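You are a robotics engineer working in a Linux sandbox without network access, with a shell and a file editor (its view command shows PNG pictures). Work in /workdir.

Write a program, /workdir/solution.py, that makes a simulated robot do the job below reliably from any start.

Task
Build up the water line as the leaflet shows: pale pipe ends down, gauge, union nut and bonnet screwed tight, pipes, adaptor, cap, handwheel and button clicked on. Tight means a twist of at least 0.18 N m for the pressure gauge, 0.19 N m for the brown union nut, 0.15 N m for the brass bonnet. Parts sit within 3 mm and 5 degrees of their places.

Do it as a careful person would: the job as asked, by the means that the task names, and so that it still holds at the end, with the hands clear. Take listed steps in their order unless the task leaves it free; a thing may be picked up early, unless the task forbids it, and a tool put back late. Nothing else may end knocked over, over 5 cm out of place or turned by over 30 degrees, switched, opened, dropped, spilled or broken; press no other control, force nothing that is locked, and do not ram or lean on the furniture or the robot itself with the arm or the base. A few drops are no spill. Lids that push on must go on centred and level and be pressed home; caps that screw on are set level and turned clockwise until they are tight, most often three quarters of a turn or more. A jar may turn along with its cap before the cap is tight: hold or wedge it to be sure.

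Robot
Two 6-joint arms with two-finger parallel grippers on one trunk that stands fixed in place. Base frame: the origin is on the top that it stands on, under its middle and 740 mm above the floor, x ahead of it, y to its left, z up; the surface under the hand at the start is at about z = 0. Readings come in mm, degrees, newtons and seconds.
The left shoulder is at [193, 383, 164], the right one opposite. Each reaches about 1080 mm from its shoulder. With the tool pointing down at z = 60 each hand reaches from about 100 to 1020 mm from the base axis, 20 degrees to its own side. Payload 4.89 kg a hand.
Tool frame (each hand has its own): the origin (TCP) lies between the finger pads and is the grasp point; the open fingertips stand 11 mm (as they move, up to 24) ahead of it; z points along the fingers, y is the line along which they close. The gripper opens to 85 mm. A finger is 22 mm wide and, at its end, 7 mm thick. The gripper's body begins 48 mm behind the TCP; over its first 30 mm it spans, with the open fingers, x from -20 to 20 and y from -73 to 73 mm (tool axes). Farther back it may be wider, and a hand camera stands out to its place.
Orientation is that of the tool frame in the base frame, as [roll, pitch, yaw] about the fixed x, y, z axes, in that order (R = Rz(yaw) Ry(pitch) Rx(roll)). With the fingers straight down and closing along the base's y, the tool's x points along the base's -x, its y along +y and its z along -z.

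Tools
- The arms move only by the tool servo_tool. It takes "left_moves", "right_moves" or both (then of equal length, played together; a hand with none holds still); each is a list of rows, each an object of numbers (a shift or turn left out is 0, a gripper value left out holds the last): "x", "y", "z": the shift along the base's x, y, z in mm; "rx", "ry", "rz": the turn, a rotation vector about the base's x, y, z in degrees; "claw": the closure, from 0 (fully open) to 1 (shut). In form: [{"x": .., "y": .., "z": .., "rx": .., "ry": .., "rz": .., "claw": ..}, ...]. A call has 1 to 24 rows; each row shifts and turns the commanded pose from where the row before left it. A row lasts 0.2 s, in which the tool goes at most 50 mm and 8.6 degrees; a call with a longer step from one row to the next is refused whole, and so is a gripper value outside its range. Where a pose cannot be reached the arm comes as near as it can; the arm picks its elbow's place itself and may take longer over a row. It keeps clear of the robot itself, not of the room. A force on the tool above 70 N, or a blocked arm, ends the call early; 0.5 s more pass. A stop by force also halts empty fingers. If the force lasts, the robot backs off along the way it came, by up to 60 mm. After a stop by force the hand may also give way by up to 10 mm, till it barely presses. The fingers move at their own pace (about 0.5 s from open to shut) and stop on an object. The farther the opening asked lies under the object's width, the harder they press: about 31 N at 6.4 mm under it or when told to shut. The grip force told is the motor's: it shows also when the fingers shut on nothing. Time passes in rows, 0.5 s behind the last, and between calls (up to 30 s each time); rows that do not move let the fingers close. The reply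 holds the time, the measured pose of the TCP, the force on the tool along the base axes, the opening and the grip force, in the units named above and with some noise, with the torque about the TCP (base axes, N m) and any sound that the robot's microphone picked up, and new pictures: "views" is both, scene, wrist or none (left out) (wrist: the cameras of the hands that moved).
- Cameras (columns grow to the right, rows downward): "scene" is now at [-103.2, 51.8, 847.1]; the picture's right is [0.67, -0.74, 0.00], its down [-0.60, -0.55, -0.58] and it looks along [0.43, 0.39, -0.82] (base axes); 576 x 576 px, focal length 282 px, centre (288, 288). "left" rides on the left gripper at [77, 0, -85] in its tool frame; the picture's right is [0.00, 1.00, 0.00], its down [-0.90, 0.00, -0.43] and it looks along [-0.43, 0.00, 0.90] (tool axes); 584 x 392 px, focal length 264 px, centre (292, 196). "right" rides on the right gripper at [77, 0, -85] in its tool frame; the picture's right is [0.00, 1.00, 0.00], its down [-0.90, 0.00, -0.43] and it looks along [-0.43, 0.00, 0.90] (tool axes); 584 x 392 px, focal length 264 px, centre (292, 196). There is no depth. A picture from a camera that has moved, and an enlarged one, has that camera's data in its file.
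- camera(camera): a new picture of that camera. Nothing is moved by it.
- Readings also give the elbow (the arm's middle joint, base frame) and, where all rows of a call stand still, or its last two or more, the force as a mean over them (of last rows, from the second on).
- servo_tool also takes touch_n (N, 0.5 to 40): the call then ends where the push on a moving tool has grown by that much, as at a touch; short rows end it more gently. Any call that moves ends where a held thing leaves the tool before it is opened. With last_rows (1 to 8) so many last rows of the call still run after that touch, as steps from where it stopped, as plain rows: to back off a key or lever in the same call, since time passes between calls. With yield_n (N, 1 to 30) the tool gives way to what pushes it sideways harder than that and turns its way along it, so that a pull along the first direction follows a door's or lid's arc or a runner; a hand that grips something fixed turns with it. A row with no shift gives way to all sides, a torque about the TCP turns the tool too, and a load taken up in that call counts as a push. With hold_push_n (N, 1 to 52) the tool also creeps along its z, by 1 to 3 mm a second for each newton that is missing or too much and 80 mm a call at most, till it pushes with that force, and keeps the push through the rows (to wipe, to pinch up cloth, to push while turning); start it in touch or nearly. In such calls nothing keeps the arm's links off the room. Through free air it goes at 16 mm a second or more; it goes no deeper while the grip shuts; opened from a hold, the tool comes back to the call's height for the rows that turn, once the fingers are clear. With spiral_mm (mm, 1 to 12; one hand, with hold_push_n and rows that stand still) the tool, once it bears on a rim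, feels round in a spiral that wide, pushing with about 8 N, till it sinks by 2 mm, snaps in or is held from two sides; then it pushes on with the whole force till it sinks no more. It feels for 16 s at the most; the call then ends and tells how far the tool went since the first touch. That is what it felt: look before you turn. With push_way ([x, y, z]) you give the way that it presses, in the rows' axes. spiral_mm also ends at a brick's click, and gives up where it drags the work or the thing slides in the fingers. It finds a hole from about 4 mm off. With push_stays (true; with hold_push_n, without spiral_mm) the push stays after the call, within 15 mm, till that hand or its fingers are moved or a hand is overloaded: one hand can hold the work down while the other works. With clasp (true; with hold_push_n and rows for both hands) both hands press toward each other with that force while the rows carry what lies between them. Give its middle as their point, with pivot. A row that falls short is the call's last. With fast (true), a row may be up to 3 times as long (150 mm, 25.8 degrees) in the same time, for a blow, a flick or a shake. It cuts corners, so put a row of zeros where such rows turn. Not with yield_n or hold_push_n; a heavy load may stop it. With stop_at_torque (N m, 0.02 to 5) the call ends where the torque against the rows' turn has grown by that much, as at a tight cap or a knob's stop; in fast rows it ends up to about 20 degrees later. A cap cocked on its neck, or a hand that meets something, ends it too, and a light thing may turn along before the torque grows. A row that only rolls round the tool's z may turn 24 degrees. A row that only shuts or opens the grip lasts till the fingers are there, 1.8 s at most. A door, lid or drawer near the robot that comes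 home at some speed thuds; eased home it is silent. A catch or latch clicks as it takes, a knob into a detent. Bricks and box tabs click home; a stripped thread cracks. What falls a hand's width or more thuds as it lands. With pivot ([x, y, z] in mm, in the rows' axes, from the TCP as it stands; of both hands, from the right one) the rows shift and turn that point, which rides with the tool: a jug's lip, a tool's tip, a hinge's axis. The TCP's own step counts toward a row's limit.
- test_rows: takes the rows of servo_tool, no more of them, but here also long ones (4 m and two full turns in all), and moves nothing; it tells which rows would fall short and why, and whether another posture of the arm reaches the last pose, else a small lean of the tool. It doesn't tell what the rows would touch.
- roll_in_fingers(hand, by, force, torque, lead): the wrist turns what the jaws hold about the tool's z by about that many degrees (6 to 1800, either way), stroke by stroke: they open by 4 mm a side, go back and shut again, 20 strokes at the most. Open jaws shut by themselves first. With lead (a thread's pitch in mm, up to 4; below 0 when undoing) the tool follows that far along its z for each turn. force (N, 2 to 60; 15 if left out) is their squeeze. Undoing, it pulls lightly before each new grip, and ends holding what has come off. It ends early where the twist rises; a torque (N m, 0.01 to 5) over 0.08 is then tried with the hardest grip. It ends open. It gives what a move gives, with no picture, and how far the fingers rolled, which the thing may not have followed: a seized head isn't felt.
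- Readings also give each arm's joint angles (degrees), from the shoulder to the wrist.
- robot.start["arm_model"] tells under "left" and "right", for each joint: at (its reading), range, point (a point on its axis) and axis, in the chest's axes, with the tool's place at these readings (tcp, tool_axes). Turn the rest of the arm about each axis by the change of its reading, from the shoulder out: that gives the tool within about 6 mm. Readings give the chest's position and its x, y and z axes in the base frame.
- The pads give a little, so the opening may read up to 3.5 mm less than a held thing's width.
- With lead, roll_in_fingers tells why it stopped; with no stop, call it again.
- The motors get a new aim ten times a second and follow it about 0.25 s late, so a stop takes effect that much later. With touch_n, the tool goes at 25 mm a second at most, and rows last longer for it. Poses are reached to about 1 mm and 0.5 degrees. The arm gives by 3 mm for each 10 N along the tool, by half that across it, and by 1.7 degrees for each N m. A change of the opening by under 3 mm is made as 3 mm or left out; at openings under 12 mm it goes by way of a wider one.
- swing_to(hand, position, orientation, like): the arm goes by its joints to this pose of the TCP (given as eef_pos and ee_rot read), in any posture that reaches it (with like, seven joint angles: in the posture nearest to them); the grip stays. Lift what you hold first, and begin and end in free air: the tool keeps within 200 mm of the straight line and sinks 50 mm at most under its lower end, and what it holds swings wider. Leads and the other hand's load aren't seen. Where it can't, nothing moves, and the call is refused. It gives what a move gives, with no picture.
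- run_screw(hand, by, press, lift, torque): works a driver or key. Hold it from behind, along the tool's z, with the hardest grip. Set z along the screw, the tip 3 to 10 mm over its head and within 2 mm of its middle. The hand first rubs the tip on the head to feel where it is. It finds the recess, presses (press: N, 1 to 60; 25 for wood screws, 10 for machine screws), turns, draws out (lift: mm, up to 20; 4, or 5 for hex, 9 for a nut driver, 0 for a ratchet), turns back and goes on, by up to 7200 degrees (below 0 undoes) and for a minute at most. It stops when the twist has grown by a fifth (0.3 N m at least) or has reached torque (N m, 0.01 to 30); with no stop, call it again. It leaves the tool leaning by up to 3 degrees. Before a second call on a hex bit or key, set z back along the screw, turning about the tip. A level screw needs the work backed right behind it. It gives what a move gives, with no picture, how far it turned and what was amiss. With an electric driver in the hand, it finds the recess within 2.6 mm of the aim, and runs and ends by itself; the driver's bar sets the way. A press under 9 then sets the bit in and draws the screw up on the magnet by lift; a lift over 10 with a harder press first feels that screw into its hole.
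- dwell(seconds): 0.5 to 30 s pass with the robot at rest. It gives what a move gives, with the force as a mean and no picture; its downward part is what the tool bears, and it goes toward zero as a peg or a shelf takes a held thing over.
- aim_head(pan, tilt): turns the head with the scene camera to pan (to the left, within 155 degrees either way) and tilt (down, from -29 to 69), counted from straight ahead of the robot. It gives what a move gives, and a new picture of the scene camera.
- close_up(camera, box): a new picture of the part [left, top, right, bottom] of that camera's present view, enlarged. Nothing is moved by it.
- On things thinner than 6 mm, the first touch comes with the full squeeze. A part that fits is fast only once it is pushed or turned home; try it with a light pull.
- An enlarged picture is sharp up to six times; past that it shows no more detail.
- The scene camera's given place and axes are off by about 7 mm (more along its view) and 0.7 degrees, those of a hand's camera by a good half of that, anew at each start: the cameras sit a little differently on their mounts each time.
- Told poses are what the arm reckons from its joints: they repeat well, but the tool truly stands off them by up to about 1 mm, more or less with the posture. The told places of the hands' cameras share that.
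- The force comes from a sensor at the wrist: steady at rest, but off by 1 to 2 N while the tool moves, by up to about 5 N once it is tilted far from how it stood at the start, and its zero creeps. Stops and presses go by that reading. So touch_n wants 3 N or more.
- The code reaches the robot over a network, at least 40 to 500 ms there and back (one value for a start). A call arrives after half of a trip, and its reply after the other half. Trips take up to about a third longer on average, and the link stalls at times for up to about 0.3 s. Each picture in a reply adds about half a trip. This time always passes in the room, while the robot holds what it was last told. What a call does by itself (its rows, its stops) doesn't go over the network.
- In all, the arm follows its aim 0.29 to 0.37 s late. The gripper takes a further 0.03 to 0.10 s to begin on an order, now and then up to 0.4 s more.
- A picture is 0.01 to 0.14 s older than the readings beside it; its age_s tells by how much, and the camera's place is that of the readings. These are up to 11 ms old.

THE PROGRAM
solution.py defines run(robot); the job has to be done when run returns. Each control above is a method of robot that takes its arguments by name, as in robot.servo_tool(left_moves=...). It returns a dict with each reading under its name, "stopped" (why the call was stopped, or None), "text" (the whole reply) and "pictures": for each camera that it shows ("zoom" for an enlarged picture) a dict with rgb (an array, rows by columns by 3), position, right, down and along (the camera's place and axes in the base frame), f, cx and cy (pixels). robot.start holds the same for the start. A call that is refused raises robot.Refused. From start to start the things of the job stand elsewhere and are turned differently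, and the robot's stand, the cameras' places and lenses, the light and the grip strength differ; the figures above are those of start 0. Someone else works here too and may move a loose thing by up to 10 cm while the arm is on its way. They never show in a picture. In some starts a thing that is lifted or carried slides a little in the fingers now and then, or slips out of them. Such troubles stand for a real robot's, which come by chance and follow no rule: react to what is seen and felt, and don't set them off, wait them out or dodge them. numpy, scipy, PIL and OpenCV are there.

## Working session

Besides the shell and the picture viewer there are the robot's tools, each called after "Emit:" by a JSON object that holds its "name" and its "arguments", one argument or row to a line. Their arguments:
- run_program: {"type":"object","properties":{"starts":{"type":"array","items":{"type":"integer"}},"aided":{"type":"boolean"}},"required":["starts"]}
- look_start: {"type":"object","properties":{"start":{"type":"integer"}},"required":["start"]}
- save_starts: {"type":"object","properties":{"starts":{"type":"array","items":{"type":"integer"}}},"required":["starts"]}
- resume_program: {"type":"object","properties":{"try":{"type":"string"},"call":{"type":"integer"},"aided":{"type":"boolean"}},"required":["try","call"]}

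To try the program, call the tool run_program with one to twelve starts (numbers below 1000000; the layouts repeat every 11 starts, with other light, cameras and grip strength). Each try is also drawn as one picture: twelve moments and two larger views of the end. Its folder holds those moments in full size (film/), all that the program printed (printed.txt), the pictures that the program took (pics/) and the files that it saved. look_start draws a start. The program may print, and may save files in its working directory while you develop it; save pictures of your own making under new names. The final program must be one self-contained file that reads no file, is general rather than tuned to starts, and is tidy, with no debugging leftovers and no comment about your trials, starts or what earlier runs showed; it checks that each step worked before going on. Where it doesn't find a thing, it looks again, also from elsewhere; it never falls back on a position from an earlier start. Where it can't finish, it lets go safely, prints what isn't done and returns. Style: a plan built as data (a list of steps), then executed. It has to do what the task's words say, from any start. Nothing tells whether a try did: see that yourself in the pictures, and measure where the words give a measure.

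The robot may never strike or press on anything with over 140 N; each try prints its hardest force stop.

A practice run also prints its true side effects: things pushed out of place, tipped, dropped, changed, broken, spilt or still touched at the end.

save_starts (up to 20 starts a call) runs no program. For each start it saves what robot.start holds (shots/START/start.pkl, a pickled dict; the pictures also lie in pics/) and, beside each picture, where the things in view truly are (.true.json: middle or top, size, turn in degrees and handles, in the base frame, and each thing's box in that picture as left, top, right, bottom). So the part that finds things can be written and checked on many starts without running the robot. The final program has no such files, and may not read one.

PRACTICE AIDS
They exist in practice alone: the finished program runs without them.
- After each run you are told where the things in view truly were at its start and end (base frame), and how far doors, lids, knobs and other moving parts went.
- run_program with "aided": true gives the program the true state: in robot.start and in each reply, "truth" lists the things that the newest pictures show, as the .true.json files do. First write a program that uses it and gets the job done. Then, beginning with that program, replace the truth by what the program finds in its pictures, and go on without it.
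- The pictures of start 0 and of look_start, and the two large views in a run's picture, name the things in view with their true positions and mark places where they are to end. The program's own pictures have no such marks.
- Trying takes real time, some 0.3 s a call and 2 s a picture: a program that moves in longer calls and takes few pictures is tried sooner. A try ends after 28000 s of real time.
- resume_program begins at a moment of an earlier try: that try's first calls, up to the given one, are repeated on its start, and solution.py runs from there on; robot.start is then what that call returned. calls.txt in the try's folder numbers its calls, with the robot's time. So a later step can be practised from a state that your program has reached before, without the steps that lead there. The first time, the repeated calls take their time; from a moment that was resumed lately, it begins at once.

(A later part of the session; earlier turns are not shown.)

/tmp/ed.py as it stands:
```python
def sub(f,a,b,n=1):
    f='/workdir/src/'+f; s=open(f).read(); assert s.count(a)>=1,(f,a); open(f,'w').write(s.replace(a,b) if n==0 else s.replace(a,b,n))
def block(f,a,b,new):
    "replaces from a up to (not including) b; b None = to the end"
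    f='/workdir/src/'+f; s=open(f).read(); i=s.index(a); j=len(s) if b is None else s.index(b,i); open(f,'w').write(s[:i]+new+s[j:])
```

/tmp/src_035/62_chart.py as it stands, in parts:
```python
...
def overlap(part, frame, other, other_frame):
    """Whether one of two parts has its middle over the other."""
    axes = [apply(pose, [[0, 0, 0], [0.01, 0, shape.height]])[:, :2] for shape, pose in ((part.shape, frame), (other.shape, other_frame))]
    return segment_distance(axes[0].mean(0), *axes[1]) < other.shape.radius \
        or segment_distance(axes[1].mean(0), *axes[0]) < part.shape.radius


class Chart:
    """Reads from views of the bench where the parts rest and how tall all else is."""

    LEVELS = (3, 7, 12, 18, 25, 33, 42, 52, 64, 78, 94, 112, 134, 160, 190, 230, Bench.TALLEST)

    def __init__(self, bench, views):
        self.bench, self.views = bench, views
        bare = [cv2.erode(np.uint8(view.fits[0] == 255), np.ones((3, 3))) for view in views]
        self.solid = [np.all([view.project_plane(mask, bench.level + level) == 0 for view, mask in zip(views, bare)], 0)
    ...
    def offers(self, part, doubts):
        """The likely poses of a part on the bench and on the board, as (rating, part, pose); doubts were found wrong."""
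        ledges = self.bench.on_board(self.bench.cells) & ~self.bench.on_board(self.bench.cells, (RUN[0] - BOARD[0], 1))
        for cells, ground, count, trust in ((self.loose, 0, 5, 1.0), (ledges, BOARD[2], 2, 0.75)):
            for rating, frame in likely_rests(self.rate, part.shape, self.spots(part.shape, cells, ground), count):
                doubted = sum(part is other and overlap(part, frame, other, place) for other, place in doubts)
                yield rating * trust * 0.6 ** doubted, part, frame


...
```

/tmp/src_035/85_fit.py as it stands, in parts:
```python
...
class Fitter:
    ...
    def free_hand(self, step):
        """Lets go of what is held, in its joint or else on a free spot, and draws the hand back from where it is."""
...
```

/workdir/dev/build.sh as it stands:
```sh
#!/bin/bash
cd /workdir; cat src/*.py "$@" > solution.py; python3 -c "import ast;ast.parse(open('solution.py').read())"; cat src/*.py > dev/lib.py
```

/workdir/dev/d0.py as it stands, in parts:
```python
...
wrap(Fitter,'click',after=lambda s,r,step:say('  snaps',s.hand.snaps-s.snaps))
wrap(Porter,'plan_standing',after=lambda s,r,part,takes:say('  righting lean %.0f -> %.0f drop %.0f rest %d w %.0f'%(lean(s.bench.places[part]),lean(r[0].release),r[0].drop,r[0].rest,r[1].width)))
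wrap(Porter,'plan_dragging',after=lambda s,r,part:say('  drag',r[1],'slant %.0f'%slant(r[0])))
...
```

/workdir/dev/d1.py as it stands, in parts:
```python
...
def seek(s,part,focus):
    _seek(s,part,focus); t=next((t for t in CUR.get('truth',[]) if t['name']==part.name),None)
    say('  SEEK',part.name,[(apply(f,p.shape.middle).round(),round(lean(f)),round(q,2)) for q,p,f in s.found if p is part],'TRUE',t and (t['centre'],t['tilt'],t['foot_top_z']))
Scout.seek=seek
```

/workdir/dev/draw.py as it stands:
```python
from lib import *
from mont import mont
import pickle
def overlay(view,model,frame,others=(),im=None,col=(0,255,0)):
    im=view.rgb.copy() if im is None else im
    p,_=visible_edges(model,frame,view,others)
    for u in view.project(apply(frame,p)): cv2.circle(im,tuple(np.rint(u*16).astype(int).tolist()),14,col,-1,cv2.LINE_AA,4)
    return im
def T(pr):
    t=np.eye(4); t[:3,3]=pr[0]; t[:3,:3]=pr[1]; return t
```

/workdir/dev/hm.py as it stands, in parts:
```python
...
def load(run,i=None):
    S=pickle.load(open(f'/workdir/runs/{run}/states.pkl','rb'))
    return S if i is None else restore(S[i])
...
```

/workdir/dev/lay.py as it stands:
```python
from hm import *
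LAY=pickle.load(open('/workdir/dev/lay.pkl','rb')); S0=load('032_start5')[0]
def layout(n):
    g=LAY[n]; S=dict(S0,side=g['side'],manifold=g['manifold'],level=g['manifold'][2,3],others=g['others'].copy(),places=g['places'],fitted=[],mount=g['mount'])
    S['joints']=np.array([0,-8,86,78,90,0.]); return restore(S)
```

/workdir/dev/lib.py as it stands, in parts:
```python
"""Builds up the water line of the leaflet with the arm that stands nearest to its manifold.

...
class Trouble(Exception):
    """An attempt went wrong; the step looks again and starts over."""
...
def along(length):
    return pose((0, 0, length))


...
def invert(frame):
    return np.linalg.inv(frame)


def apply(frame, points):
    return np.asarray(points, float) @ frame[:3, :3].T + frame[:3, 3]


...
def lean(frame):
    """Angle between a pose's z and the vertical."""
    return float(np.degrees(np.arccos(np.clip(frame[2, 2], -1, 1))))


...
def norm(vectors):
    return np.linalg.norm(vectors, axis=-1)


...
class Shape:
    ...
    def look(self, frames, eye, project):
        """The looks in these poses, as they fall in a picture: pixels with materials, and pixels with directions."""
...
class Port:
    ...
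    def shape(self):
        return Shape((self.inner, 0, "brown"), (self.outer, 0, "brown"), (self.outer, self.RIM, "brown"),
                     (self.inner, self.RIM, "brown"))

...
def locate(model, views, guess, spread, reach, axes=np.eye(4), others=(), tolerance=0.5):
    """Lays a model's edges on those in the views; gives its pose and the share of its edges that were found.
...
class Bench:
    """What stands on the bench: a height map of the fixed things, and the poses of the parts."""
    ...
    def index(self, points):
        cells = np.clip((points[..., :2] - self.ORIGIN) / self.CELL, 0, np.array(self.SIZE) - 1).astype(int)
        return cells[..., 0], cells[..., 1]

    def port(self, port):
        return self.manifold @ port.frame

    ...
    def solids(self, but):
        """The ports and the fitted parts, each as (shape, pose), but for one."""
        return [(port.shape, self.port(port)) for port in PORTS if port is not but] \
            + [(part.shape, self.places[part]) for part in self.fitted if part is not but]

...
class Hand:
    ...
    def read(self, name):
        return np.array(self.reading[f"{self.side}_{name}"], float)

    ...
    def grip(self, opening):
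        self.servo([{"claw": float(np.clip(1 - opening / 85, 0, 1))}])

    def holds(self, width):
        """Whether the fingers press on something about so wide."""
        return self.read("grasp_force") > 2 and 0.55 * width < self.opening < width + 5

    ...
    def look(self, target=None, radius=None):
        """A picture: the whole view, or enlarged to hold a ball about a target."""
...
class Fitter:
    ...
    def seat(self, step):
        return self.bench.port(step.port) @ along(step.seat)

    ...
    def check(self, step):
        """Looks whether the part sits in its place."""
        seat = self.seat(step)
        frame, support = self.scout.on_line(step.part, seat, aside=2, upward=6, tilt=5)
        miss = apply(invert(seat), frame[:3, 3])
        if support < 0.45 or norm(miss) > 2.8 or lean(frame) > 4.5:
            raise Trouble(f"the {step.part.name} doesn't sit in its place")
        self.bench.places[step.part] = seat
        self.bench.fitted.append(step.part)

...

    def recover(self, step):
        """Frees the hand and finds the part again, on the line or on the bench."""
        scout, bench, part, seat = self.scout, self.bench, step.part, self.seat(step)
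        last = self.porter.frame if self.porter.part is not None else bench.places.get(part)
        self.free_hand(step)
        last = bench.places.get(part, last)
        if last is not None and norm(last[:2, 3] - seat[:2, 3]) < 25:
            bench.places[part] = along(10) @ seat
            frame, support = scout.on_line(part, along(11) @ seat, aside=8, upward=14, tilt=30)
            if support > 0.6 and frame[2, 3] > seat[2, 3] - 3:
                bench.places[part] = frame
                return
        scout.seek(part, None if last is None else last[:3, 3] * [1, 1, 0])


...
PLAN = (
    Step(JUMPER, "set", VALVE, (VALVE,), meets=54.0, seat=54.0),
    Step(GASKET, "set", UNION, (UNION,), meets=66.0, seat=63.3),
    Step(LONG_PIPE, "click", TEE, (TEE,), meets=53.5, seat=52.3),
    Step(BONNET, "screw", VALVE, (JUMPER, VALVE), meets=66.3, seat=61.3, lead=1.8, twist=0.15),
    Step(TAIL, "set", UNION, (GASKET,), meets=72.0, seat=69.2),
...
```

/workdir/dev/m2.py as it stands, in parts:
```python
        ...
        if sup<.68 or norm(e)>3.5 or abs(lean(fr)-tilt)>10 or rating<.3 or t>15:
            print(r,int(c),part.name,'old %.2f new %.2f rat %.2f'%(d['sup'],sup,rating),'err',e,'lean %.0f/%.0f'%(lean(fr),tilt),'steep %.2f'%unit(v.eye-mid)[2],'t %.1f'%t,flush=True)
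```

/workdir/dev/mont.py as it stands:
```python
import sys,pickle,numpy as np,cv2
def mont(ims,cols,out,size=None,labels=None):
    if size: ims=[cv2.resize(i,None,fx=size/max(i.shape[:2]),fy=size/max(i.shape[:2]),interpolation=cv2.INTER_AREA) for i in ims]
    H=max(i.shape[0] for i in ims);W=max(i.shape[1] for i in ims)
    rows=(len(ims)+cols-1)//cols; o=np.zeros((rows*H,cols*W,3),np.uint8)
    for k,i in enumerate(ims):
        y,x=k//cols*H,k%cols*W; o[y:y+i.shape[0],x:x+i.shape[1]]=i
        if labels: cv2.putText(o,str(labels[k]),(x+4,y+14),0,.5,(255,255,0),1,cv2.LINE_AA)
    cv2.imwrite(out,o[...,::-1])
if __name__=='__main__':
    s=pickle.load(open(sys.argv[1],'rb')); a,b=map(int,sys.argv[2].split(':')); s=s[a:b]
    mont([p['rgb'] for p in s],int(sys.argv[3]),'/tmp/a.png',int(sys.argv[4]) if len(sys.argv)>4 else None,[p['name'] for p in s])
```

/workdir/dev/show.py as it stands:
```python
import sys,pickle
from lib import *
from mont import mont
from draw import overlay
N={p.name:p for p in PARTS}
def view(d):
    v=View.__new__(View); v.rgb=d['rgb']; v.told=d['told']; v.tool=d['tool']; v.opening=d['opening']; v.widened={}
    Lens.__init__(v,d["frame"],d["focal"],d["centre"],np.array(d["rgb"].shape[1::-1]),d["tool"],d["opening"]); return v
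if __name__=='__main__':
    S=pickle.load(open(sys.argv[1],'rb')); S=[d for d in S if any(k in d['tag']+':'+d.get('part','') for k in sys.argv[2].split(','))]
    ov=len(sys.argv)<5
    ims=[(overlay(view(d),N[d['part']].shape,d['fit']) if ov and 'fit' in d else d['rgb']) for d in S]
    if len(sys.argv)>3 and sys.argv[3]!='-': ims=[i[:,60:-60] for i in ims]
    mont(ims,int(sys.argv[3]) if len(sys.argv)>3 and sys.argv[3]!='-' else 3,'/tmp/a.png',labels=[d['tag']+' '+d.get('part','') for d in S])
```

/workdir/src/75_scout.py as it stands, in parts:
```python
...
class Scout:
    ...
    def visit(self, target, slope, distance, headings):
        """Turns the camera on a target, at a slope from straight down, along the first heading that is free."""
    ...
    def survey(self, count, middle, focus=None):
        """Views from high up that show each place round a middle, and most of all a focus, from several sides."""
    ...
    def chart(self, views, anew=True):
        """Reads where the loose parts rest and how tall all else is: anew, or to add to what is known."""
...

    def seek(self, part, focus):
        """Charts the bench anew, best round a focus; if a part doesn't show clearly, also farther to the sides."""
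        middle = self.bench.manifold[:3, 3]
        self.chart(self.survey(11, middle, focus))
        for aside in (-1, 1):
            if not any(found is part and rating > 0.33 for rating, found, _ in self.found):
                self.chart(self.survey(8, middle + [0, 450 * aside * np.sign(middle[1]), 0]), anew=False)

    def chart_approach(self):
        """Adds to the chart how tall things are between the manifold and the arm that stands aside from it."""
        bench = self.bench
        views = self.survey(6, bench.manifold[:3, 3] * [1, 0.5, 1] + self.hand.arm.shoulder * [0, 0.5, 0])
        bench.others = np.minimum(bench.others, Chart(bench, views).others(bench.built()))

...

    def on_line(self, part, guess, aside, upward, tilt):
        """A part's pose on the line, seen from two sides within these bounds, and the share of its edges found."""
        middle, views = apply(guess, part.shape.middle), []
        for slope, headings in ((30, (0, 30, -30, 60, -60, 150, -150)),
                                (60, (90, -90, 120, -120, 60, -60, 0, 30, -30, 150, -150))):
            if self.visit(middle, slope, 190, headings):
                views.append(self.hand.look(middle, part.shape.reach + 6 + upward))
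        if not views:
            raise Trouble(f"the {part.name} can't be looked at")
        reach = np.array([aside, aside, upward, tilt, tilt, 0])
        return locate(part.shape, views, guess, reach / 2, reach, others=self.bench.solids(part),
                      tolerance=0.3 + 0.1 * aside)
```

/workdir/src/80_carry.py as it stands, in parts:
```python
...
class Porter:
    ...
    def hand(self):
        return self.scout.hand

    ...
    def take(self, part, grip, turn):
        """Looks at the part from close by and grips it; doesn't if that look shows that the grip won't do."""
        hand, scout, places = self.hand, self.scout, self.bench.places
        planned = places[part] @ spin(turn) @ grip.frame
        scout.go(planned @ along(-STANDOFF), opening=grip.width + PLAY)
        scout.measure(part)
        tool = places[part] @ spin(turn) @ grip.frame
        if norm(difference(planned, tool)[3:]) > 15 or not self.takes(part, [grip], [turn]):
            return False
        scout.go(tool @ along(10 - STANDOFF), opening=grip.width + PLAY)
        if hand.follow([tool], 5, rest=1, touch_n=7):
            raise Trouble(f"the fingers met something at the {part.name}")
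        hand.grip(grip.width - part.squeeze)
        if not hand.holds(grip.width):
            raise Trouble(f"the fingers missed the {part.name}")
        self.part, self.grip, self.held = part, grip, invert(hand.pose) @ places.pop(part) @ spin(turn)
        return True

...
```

```bash
cd /workdir/dev && cat > m3.py <<'E'
"offline test of the wide on-line search"
from show import *
import glob,time,collections
np.set_printoptions(suppress=True,precision=1)
for f in sorted(glob.glob('/workdir/runs/035*/shots.pkl'))[int(sys.argv[1])::2]:
    r=f.split('/')[-2]; S=[d for d in pickle.load(open(f,'rb')) if d['tag']=='on_line']; ST=pickle.load(open(f.replace('shots','states'),'rb'))
    G=collections.OrderedDict()
    for d in S: G.setdefault(d['clock'],[]).append(d)
    for c,ds in G.items():
        d=ds[0]; part=N[d['part']]; step=next(s for s in PLAN if s.part is part)
        b=Bench([]); b.manifold=ST[0]['manifold']; seat=b.port(step.port)@along(step.seat)
        if d['guess'][2,3]<seat[2,3]+5: continue
        b.fitted=[s.part for s in PLAN[:PLAN.index(step)]]; b.places={s.part:b.port(s.port)@along(s.seat) for s in PLAN}
        vs=[view(dict(d,rgb=cv2.imdecode(d['rgb'],1))) for d in ds]; reach=np.array([8,8,14,30,30,0.]); t=time.process_time()
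        fr,sup=locate(part.shape,vs,d['guess'],reach/2,reach,others=b.solids(part),tolerance=1.1)
        print(r,int(c),part.name,len(vs),'old %.2f new %.2f'%(d['sup'],sup),apply(invert(seat),fr[:3,3]),'lean %.0f'%lean(fr),'| old',apply(invert(seat),d['fit'][:3,3]),'t %.0f'%(time.process_time()-t),flush=True)
E
(python3 m3.py 0 > /tmp/m2a.txt 2>&1 & python3 m3.py 1 > /tmp/m2b.txt 2>&1; wait); cat /tmp/m2a.txt /tmp/m2b.txt | sort
```

```text
035_start10 1057 blue adaptor 2 old 0.94 new 0.94 [ 0.5  0.3 13. ] lean 4 | old [ 0.5  0.2 13. ] t 4
035_start10 1149 chrome cover dome 2 old 0.89 new 0.90 [0.1 0.4 0.4] lean 0 | old [0.1 0.4 0.4] t 3
035_start10 186 brass jumper 2 old 0.87 new 0.62 [0.2 8.7 5.4] lean 27 | old [ 0.3  0.1 -0.1] t 1
035_start10 1902 pressure gauge 2 old 0.91 new 0.90 [0.8 0.1 5.7] lean 0 | old [0.7 0.2 5.7] t 8
035_start10 2590 blue index button 2 old 0.39 new 0.39 [ 3.3  6.5 16.2] lean 13 | old [-0.3  1.  16.7] t 0
035_start10 262 black union gasket 2 old 0.88 new 0.88 [-0.1  0.1 -0.1] lean 0 | old [-0.1  0.1 -0.1] t 1
035_start10 944 brown union tail 2 old 0.85 new 0.85 [-0.5 -0.  -0.3] lean 0 | old [-0.5 -0.  -0.2] t 3
035_start2 2727 orange strainer washer 2 old 0.96 new 0.95 [ 2.   0.1 -0.1] lean 2 | old [ 2.   0.1 -0.1] t 1
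035_start2 2808 pressure gauge 2 old 0.89 new 0.89 [0.8 0.  6.4] lean 1 | old [0.8 0.  6.4] t 7
035_start2 3069 red handwheel 2 old 0.80 new 0.80 [-0.3 -0.3  1.3] lean 0 | old [-0.3 -0.3  1.3] t 3
035_start2 344 black union gasket 2 old 0.40 new 0.42 [-0.1 -1.2 -1.1] lean 8 | old [-0.3 -1.2 -1.2] t 1
035_start2 3611 white test cap 2 old 0.31 new 0.95 [ 0.6 -0.1 12.3] lean 23 | old [ 0.2  1.5 12.8] t 1
035_start2 914 brass bonnet 2 old 0.76 new 0.72 [ 0.4 -0.2  6.3] lean 1 | old [0.2 1.1 6.4] t 3
035_start7 1548 brown union nut 2 old 0.82 new 0.82 [0.1 0.5 7.5] lean 1 | old [0.1 0.4 7.5] t 4
035_start7 1796 orange strainer washer 2 old 0.95 new 0.95 [ 0.3  0.6 -0.7] lean 1 | old [ 0.3  0.5 -0.7] t 1
035_start7 1868 pressure gauge 2 old 0.91 new 0.91 [-0.   0.2  5.8] lean 0 | old [-0.   0.2  5.8] t 8
035_start7 188 brass jumper 2 old 0.85 new 0.67 [7.5 8.  2.8] lean 23 | old [-0.3 -0.5  0.1] t 1
035_start9 1343 blue adaptor 2 old 0.94 new 0.94 [ 0.6  0.  13. ] lean 2 | old [ 0.6 -0.  12.9] t 4
035_start9 1434 chrome cover dome 2 old 0.84 new 0.85 [0.1 0.2 0.4] lean 0 | old [0.1 0.2 0.4] t 3
035_start9 1537 brown union nut 2 old 0.84 new 0.84 [0.1 0.  7.3] lean 0 | old [0.1 0.  7.3] t 5
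035_start9 247 brass jumper 2 old 0.87 new 0.59 [7.8 7.8 2.8] lean 24 | old [-0.9 -0.8 -0. ] t 1
035_start9 3023 blue index button 2 old 0.94 new 0.94 [0.4 0.2 1. ] lean 0 | old [0.4 0.2 1. ] t 1
035_start9 3143 white test cap 2 old 0.22 new 0.37 [-6.9 -5.9 -2.1] lean 14 | old [-1.3 -0.7 -1.2] t 1
035_start9 342 black union gasket 2 old 0.89 new 0.89 [ 0.1 -0.4 -0.4] lean 1 | old [ 0.  -0.4 -0.4] t 1
035_start9 468 long brown pipe 2 old 0.73 new 0.74 [ 0.1 -0.   1.3] lean 0 | old [0.1 0.2 1.3] t 8
```

```bash
cd /workdir/dev && cat > /tmp/p2.py <<'E'
from ed import *
block('75_scout.py','    def on_line(self',None,'''    def on_line(self, part, guess, *bounds):
        """A part's pose on the line, from two sides, and the share of its edges that were found.

        It is sought within each of the bounds (aside, up and down, tilt) in turn, till it shows clearly.
        """
        middle, views, fits = apply(guess, part.shape.middle), [], []
        for slope, headings in ((30, (0, 30, -30, 60, -60, 150, -150)),
                                (60, (90, -90, 120, -120, 60, -60, 0, 30, -30, 150, -150))):
            if self.visit(middle, slope, 190, headings):
                views.append(self.hand.look(middle, part.shape.reach + 6 + bounds[-1][1]))
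        if not views:
            raise Trouble(f"the {part.name} can't be looked at")
        for aside, upward, tilt in bounds:
            reach = np.array([aside, aside, upward, tilt, tilt, 0])
            fits.append(locate(part.shape, views, guess, reach / 2, reach, others=self.bench.solids(part),
                               tolerance=0.3 + 0.1 * aside))
            if fits[-1][1] > 0.7:
                return fits[-1]
        return fits[0]
''')
sub('85_fit.py','seat, aside=2, upward=6, tilt=5)','seat, (2, 6, 5))')
block('85_fit.py','    def recover(self',None,'''    def find_on_line(self, step):
        """Looks for the part in and over its place and tells whether it is there."""
        scout, part, seat = self.scout, step.part, self.seat(step)
        known = self.bench.places
        self.bench.places = known | {part: along(10) @ seat}
        frame, support = scout.on_line(part, along(11) @ seat, (2, 14, 8), (8, 14, 30))
        there = support > 0.6 + 0.1 * doubted(part, seat, scout.doubts) and frame[2, 3] > seat[2, 3] - 3
        self.bench.places = known | {part: frame} if there else known
        return there

    def recover(self, step):
        """Frees the hand and finds the part again, on the line or on the bench."""
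        scout, places, part = self.scout, self.bench.places, step.part
        last = self.porter.frame if self.porter.part is not None else places.get(part)
        self.free_hand(step)
        last = places.get(part, last)
        near = last is not None and norm(last[:2, 3] - self.seat(step)[:2, 3]) < 25
        if near and self.find_on_line(step):
            return
        if not scout.seek(part, None if last is None else last[:3, 3] * [1, 1, 0]) and not near:
            self.find_on_line(step)
''')
block('75_scout.py','    def seek(self','    def chart_approach','''    def seek(self, part, focus):
        """Charts the bench anew, best round a focus, and on to the sides till a part shows clearly; tells if it does."""
        middle = self.bench.manifold[:3, 3]
        for aside in (0, -450, 450):
            self.chart(self.survey(8, middle + [0, aside * np.sign(middle[1]), 0]) if aside
                       else self.survey(11, middle, focus), anew=not aside)
            if any(found is part and rating > 0.33 for rating, found, _ in self.found):
                return True
        return False

''')
sub('62_chart.py','''                doubted = sum(part is other and overlap(part, frame, other, place) for other, place in doubts)
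                yield rating * trust * 0.6 ** doubted, part, frame
''','''                yield rating * trust * 0.6 ** doubted(part, frame, doubts), part, frame
''')
sub('62_chart.py','''class Chart:''','''def doubted(part, frame, doubts):
    """How often a part was sought in this place in vain."""
    return sum(part is other and overlap(part, frame, other, place) for other, place in doubts)


class Chart:''')
sub('80_carry.py','''        if not hand.holds(grip.width):
            raise''','''        if not hand.holds(grip.width):
            scout.doubts.append((part, places[part]))
            raise''')
E
PYTHONPATH=. python3 /tmp/p2.py && sed -i 's/    _seek(s,part,focus); t=/    ok=_seek(s,part,focus); t=/' d1.py && python3 - <<'E'
s=open('/workdir/dev/d1.py').read()
s=s.replace("t['foot_top_z']))\nScout.seek","t['foot_top_z'])); return ok\nScout.seek"); open('/workdir/dev/d1.py','w').write(s)
E
./build.sh; cat dry.py
```

```text
"whole job on the kinematic fake with perfect perception; dry.py first last (numbers >= 11: random layouts)"
from lay import *
import time,traceback
from scipy.spatial import cKDTree
def randomise(s,seed):
    b=s.bench; rng=np.random.default_rng(seed); side=np.sign(b.manifold[1,3])
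    E=np.array([apply(f,BY[k].shape.middle)[:2]-[0,g['manifold'][1,3]] for g in LAY.values() for k,f in g['places'].items()])
    old=b.places; b.places={}
    for p in sorted(PARTS,key=lambda p:-p.shape.reach):
        rest=p.shape.settles[round(lean(old[p]))]; H=cv2.dilate(b.heights(),disc_kernel(6))
        while True:
            c=E[rng.integers(len(E))]*[1,rng.choice([-1,1])]+rng.normal(0,25,2)+[0,b.manifold[1,3]]
            f=sites([[*c,b.level,rng.uniform(0,360)]])[0]@p.shape.resting(rest); sk=apply(f,p.skin[::7])
            if 60<c[0]<580 and norm(c-s.hand.arm.shoulder[:2])>116 and norm(sk[:,:2]-s.hand.arm.shoulder[:2]).min()>95 and H[b.index(sk)].max()<8 and all(norm(c-apply(q,k.shape.middle)[:2])>p.shape.radius+k.shape.radius+14 for k,q in b.places.items()): break
        b.places[p]=f
OUT=[]
Hand.look=lambda *a:None; Hand.holds=lambda *a:True; Scout.measure=lambda *a:None; Scout.in_hand=lambda s,p,h,w:h
Scout.receiver=lambda s,g,h:(s.bench.port(g) if g in PORTS else s.bench.places[g])[:2,3]
def on_line(s,part,guess,doubt,headings=(90, -90, 120, -120, 60, -60, 0, 30, -30, 150, -150)):
    m=apply(guess,part.shape.middle); v=[s.visit(m,sl,190,h) for sl,h in ((30,(0,30,-30,60,-60,150,-150)),(60,headings))]
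    if not all(v): OUT.append(f'view{v}:{part.name}')
    return guess,1.0
Scout.on_line=on_line
def approach(s):
    b=s.bench; m=(b.cells[...,0]<500); b.others=np.where(m,np.minimum(b.others,80),b.others)
Scout.chart_approach=approach
_take=Porter.take
def take(s,part,grip,turn):
    s.hand.robot.least=grip.width; r=_take(s,part,grip,turn); OUT.append('.'); return r
Porter.take=take
_drag=Porter.drag
def drag(s,part): s.hand.robot.least=0; _drag(s,part); OUT.append('d')
Porter.drag=drag
_grip=Hand.grip
Hand.grip=lambda s,o:_grip(s,max(o,getattr(s.robot,'least',0)) if o!=14 else o)
def wind(s,step,limit,twist=None):
    room=next((t for t in s.stretches(step,along(-max(0,s.height-step.seat))@s.hand.pose) if 0 in t),[0]); span=min(120,room[-1]-room[0])
    if span<120: OUT.append(f'span{span}:{step.part.name}')
    s.porter.let_go(); s.bench.places[step.part]=s.seat(step)
    if span<30: raise Trouble('no room to turn')
Fitter.wind=wind
Fitter.click=lambda s,step:s.porter.let_go()
def report(trouble): raise RuntimeError(f'{trouble} {[f.name for f in traceback.extract_tb(sys.exc_info()[2])]}')
Fitter.report=staticmethod(report)
def job(n):
    r,s=layout(n%11); OUT.clear(); t=time.time()
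    if n>=11: randomise(s,n)
    f=Fitter(s)
    try: f.make_room(PLAN)
    except RuntimeError as e: OUT.append(f'\n   FAIL early {e}\n')
    OUT.append('|')
    for step in PLAN:
        try: f.persist(step,f.fit)
        except (RuntimeError,Trouble) as e:
            OUT.append(f'\n   FAIL {e}\n'); f.porter.part=None; s.bench.places[step.part]=f.seat(step); s.bench.fitted.append(step.part)
            r.put(s.hand.side,s.hand.arm.tool([[0,-8,86,78,90,0.]])[0]); s.hand.reading=r.r; s.hand.aim=s.hand.pose
    print(n,'%.0fs'%(time.time()-t),r.rows,''.join(o if len(o)==1 else f' {o} ' for o in OUT),flush=True)
if __name__=='__main__':
    for n in (range(int(sys.argv[1]),int(sys.argv[2])+1) if len(sys.argv)>2 else map(int,sys.argv[1].split(','))): job(n)
```

```bash
cd /workdir/dev && sed -i 's/^def on_line(s,part,guess,doubt,headings=/def on_line(s,part,guess,*b,headings=/' dry.py && (timeout 570 python3 dry.py 0 5 > /tmp/dA.txt 2>&1 & timeout 570 python3 dry.py 6 10 > /tmp/dB.txt 2>&1; wait); cat /tmp/dA.txt /tmp/dB.txt
```

```text
0 63s 2943 |................. span75:pressure gauge ......
1 67s 2961 |.........................
2 78s 3024 .|.................. span105:pressure gauge ......
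3 55s 2782 |............... span75:pressure gauge .......
4 45s 2781 |............... span75:pressure gauge .......
5 49s 2739 .|.............. span75:pressure gauge ......
6 50s 2781 |.....................
7 53s 2870 |................ span75:pressure gauge .......
8 72s 2881 .|......................
9 66s 2838 .|.............. span75:pressure gauge .......
10 64s 3109 |.........................
```

```bash
cd /workdir/dev && ./build.sh dev/d0.py
```

```text
(no output)
```

Emit:
{"name": "run_program", "arguments": {
  "starts": [24,28,30,32],
  "aided": true
}}

```text
start 24: the program ran to its end; ended at 1595 s after 743 calls; force stops 0; side effects: none; picture: runs/036_start24/film.png
truly, at the start (base frame, mm): orange strainer washer middle [433.0, 422.0, 8.0], turned 84.0 degrees; black union gasket middle [247.0, 202.0, 6.0], turned -83.0 degrees; brown union tail middle [150.0, 290.0, 18.0], turned 38.0 degrees; brass jumper middle [450.0, 346.0, 15.0], turned 103.0 degrees; chrome cover dome middle [238.0, 288.0, 12.0], turned -12.0 degrees; long brown pipe middle [391.0, 619.0, 13.0], turned -56.0 degrees; blue adaptor middle [401.0, 493.0, 17.0], turned -155.0 degrees; brass bonnet middle [268.0, 117.0, 13.0], turned 101.0 degrees; brown union nut middle [239.0, 461.0, 12.0], turned -41.0 degrees; pressure gauge middle [295.0, 601.0, 23.0], turned 128.0 degrees; short brown pipe middle [422.0, 249.0, 13.0], turned 14.0 degrees; red handwheel middle [353.0, 132.0, 11.0], turned 1.0 degrees; white test cap middle [225.0, 621.0, 13.0], turned -84.0 degrees; blue index button middle [404.0, 377.0, 7.0], turned 155.0 degrees; orange socket tester middle [300.0, 725.0, 35.0], turned -90.0 degrees; blue dimmer module middle [230.0,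 790.0, 21.0], turned -85.0 degrees
truly, at the end (base frame, mm): orange strainer washer middle [339.0, 421.0, 158.0], turned 106.0 degrees; brown union tail middle [341.0, 325.0, 87.0], turned 68.0 degrees; brass jumper middle [340.0, 229.0, 69.0], turned 89.0 degrees; chrome cover dome middle [340.0, 230.0, 76.0], turned 3.0 degrees; long brown pipe middle [340.0, 420.0, 95.0], turned 107.0 degrees; blue adaptor middle [340.0, 420.0, 140.0], turned -8.0 degrees; brass bonnet middle [340.0, 230.0, 90.0], turned -44.0 degrees; brown union nut middle [340.0, 325.0, 72.0], turned -72.0 degrees; pressure gauge middle [339.0, 420.0, 176.0], turned 74.0 degrees; short brown pipe middle [341.0, 325.0, 112.0], turned -42.0 degrees; red handwheel middle [340.0, 230.0, 115.0], turned 17.0 degrees; white test cap middle [341.0, 325.0, 133.0], turned 156.0 degrees; blue index button middle [340.0, 230.0, 129.0], turned 124.0 degrees; orange socket tester middle [300.0, 725.0, 35.0], turned -90.0 degrees; blue dimmer module middle [230.0, 790.0, 21.0], turned -85.0 degrees; white dimmer knob middle [230.0, 720.0, 8.0], turned -90.0 degrees
The water line is built.

start 28: the program ran to its end; ended at 1516 s after 701 calls; force stops 0; side effects: none; picture: runs/036_start28/film.png
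truly, at the start (base frame, mm): orange strainer washer middle [263.0, 583.0, 8.0], turned -159.0 degrees; black union gasket middle [445.0, 164.0, 6.0], turned -51.0 degrees; brown union tail middle [420.0, 522.0, 18.0], turned 44.0 degrees; brass jumper middle [360.0, 156.0, 15.0], turned -9.0 degrees; chrome cover dome middle [275.0, 87.0, 12.0], turned 12.0 degrees; long brown pipe middle [293.0, 507.0, 13.0], turned 17.0 degrees; blue adaptor middle [414.0, 274.0, 17.0], turned 47.0 degrees; brass bonnet middle [232.0, 387.0, 13.0], turned 150.0 degrees; brown union nut middle [232.0, -2.0, 12.0], turned -58.0 degrees; pressure gauge middle [412.0, 400.0, 23.0], turned 140.0 degrees; short brown pipe middle [163.0, 509.0, 13.0], turned 156.0 degrees; red handwheel middle [195.0, 107.0, 11.0], turned 62.0 degrees; white test cap middle [488.0, 596.0, 13.0], turned -130.0 degrees; blue index button middle [125.0, 226.0, 7.0], turned 84.0 degrees; white switch module middle [230.0, 870.0, 15.0], turned -96.0 degrees; blue dimmer module middle [230.0, 790.0, 21.0], turned -85.0 degrees
truly, at the end (base frame, mm): orange strainer washer middle [340.0, 420.0, 158.0], turned 179.0 degrees; brown union tail middle [341.0, 325.0, 87.0], turned 14.0 degrees; long brown pipe middle [340.0, 420.0, 95.0], turned 110.0 degrees; blue adaptor middle [340.0, 420.0, 140.0], turned 128.0 degrees; brown union nut middle [340.0, 325.0, 72.0], turned 2.0 degrees; short brown pipe middle [341.0, 325.0, 112.0], turned 14.0 degrees; white test cap middle [341.0, 325.0, 133.0], turned 139.0 degrees; orange socket tester middle [300.0, 725.0, 35.0], turned -90.0 degrees; blue dimmer module middle [230.0, 790.0, 21.0], turned -85.0 degrees; white dimmer knob middle [230.0, 720.0,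 8.0], turned -90.0 degrees; white switch module middle [230.0, 870.0, 15.0], turned -96.0 degrees; white cover plate middle [385.0, 835.0, 6.0], turned -95.0 degrees
The water line is built.

start 30: the program ran to its end; ended at 1888 s after 751 calls; force stops 0; side effects: none; picture: runs/036_start30/film.png
truly, at the start (base frame, mm): orange strainer washer middle [318.0, -55.0, 8.0], turned 165.0 degrees; black union gasket middle [183.0, -313.0, 6.0], turned 104.0 degrees; brown union tail middle [407.0, -225.0, 18.0], turned 91.0 degrees; brass jumper middle [258.0, -461.0, 15.0], turned -77.0 degrees; chrome cover dome middle [420.0, -322.0, 12.0], turned 55.0 degrees; long brown pipe middle [268.0, 14.0, 13.0], turned 91.0 degrees; blue adaptor middle [101.0, -105.0, 17.0], turned 165.0 degrees; brass bonnet middle [218.0, -528.0, 13.0], turned 53.0 degrees; brown union nut middle [261.0, -370.0, 12.0], turned 11.0 degrees; pressure gauge middle [233.0, -148.0, 23.0], turned 66.0 degrees; short brown pipe middle [562.0, 5.0, 13.0], turned -91.0 degrees; red handwheel middle [354.0, -514.0, 11.0], turned -67.0 degrees; white test cap middle [445.0, -147.0, 13.0], turned 54.0 degrees; blue index button middle [422.0, -534.0, 7.0], turned -99.0 degrees; green cross spacer middle [260.0, -805.0, 13.0], turned -90.0 degrees; green cross spacer middle [260.0, -745.0, 13.0], turned -78.0 degrees
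truly, at the end (base frame, mm): brown union tail middle [340.0, -274.0, 87.0], turned 93.0 degrees; chrome cover dome middle [340.0, -369.0, 76.0], turned 43.0 degrees; long brown pipe middle [340.0, -180.0, 95.0], turned -61.0 degrees; blue adaptor middle [340.0, -180.0, 140.0], turned -55.0 degrees; brass bonnet middle [340.0, -370.0, 90.0], turned 20.0 degrees; brown union nut middle [340.0, -275.0, 72.0], turned 18.0 degrees; pressure gauge middle [340.0, -180.0, 176.0], turned 28.0 degrees; short brown pipe middle [340.0, -274.0, 112.0], turned 62.0 degrees; red handwheel middle [340.0, -370.0, 115.0], turned -36.0 degrees; white test cap middle [340.0, -274.0, 133.0], turned 24.0 degrees; blue index button middle [340.0, -370.0, 129.0], turned -84.0 degrees; green cross spacer middle [260.0, -745.0, 13.0], turned -78.0 degrees; green cross spacer middle [260.0, -805.0, 13.0], turned -90.0 degrees; red cement tile middle [355.0, -790.0, 8.0], turned 177.0 degrees; green cross spacer middle [260.0, -685.0, 13.0], turned -66.0 degrees; blue cement tile middle [355.0, -705.0, 8.0], turned 94.0 degrees
The water line is built.

start 32: the program ran to its end; ended at 1926 s after 873 calls; force stops 0; side effects: none; picture: runs/036_start32/film.png
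truly, at the start (base frame, mm): orange strainer washer middle [179.0, -48.0, 8.0], turned 36.0 degrees; black union gasket middle [211.0, -167.0, 6.0], turned -14.0 degrees; brown union tail middle [164.0, -484.0, 18.0], turned -16.0 degrees; brass jumper middle [393.0, -402.0, 15.0], turned -42.0 degrees; chrome cover dome middle [392.0, -338.0, 12.0], turned -54.0 degrees; long brown pipe middle [280.0, -8.0, 13.0], turned -62.0 degrees; blue adaptor middle [125.0, -197.0, 17.0], turned 155.0 degrees; brass bonnet middle [122.0, -576.0, 13.0], turned -22.0 degrees; brown union nut middle [404.0, -197.0, 12.0], turned -179.0 degrees; pressure gauge middle [74.0, -291.0, 23.0], turned -72.0 degrees; short brown pipe middle [422.0, -267.0, 13.0], turned 4.0 degrees; red handwheel middle [206.0, -324.0, 11.0], turned -149.0 degrees; white test cap middle [331.0, -157.0, 13.0], turned -142.0 degrees; blue index button middle [275.0, -669.0, 7.0], turned 75.0 degrees; leaflet middle [575.0, -329.0, 133.0], turned -90.0 degrees; orange socket tester middle [250.0, 75.0, 35.0], turned -90.0 degrees
truly, at the end (base frame, mm): brown union tail middle [290.0, -325.0, 87.0], turned 44.0 degrees; brass jumper middle [289.0, -420.0, 69.0], turned -44.0 degrees; chrome cover dome middle [290.0, -421.0, 76.0], turned -84.0 degrees; long brown pipe middle [290.0, -230.0, 95.0], turned -7.0 degrees; blue adaptor middle [290.0, -230.0, 140.0], turned -46.0 degrees; brass bonnet middle [290.0, -420.0, 90.0], turned -175.0 degrees; brown union nut middle [290.0, -325.0, 72.0], turned 151.0 degrees; pressure gauge middle [290.0, -230.0, 176.0], turned -141.0 degrees; short brown pipe middle [290.0, -325.0, 112.0], turned 86.0 degrees; red handwheel middle [290.0, -420.0, 115.0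], turned 96.0 degrees; white test cap middle [290.0, -325.0, 133.0], turned 158.0 degrees; blue index button middle [290.0, -420.0, 129.0], turned 121.0 degrees; blue cement tile middle [305.0, -755.0, 8.0], turned 94.0 degrees; green cross spacer middle [210.0, -735.0, 13.0], turned -66.0 degrees; red cement tile middle [305.0, -840.0, 8.0], turned 177.0 degrees; green cross spacer middle [210.0, -795.0, 13.0], turned -78.0 degrees
Looking again, as stopped in row 4 (right hand): the held thing left the tool; the comma
Looking again, as stopped in row 3 (right hand): the held thing left the tool; the comma
The water line is built.
```

```bash
cd /workdir/runs && ls 036_start24 && grep -c . 036_start24/log.txt && grep -E "STEP|snaps|on_line|TROUBLE|!!" 036_start32/log.txt | cut -c1-150 | head -70; tail -1 036*/log.txt
```

```text
calls.txt
film
film.png
log.txt
moves.txt
pics
printed.txt
shots.pkl
solution.py
states.pkl
survey0.pkl
217
149 STEP brass jumper call 101
207   in at 53.6 (meets 54.0) snaps 0
217   on_line brass jumper sup 0.88 d [-1.   0.1  0.2] lean 2.0 | err [-1.  0.] foot 54.0 tilt 0
217 STEP black union gasket call 121
238   !! 131 ['stopped in row 4 (right hand): the held thing left the tool; the commanded pose is now the measured one']
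238 TROUBLE Trouble('stopped in row 4 (right hand): the held thing left the tool; the commanded pose is now the measured o call 131 ['fit', 'bring', '
316 STEP black union gasket call 192
386   in at 63.3 (meets 66.0) snaps 0
397   on_line black union gasket sup 0.76 d [ 0.3 -0.2 -0.8] lean 0.3 | err [-1. -0.] foot 63.0 tilt 0
397 STEP long brown pipe call 214
512   in at 53.1 (meets 53.5) snaps 0
518   snaps 1
531   on_line long brown pipe sup 0.77 d [ 0.3  0.2 -0.1] lean 0.4 | err [-0.  0.] foot 52.0 tilt 0
531 STEP brass bonnet call 270
564   !! 283 ['stopped in row 3 (right hand): the held thing left the tool; the commanded pose is now the measured one']
564 TROUBLE Trouble('stopped in row 3 (right hand): the held thing left the tool; the commanded pose is now the measured o call 283 ['fit', 'bring', '
649 STEP brass bonnet call 346
711   in at 67.2 (meets 66.3) snaps 0
838   on_line brass bonnet sup 0.78 d [-0.1  0.5  0.7] lean 0.1 | err [-1.  1.] foot 61.0 tilt 0
838 STEP brown union tail call 409
901   in at 71.7 (meets 72.0) snaps 0
913   on_line brown union tail sup 0.94 d [-0.6 -0.9 -0.4] lean 0.2 | err [-2.  0.] foot 69.0 tilt 0
913 STEP blue adaptor call 443
992   in at 124.6 (meets 132.0) snaps 0
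999   snaps 1
1011   on_line blue adaptor sup 0.76 d [-0.6  0.1  0.3] lean 2.1 | err [-1.  0.] foot 119.0 tilt 1
1011 STEP chrome cover dome call 483
1050   in at 64.5 (meets 64.0) snaps 0
1064   on_line chrome cover dome sup 0.89 d [-0.2 -0.3  0.4] lean 0.4 | err [-1.  1.] foot 64.0 tilt 0
1064 STEP brown union nut call 504
1098   in at 68.1 (meets 67.9) snaps 0
1238   on_line brown union nut sup 0.88 d [-0.3 -0.1 -0.2] lean 0.3 | err [-1. -0.] foot 60.0 tilt 0
1238 STEP orange strainer washer call 567
1271   in at 149.7 (meets 152.0) snaps 0
1286   on_line orange strainer washer sup 0.87 d [ 0.4 -0.5 -0.8] lean 0.6 | err [-0.  1.] foot 150.0 tilt 1
1286 STEP pressure gauge call 588
1348   in at 159.2 (meets 159.2) snaps 0
1567   on_line pressure gauge sup 0.83 d [-0.1  0.2  0.3] lean 0.1 | err [-1.  0.] foot 153.0 tilt 0
1567 STEP red handwheel call 719
1644   in at 105.3 (meets 106.0) snaps 0
1651   snaps 1
1657   on_line red handwheel sup 0.84 d [-0.2  0.2 -0. ] lean 0.2 | err [-1.  0.] foot 104.0 tilt 0
1657 STEP short brown pipe call 757
1770   in at 86.2 (meets 87.5) snaps 0
1776   snaps 1
1788   on_line short brown pipe sup 0.79 d [ 0.5 -0.4 -0.1] lean 1.0 | err [-1. -0.] foot 86.0 tilt 0
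1788 STEP blue index button call 814
1818   in at 123.0 (meets 123.0) snaps 0
1825   snaps 1
1838   on_line blue index button sup 0.97 d [-0.1  0.3 -0.4] lean 0.4 | err [-1.  0.] foot 122.0 tilt 0
1838 STEP white test cap call 836
1905   in at 120.3 (meets 121.5) snaps 0
1912   snaps 1
1919   on_line white test cap sup 0.98 d [ 0.4 -0.  -0. ] lean 0.2 | err [-1.  0.] foot 120.0 tilt 0tail: option used in invalid context -- 1
```

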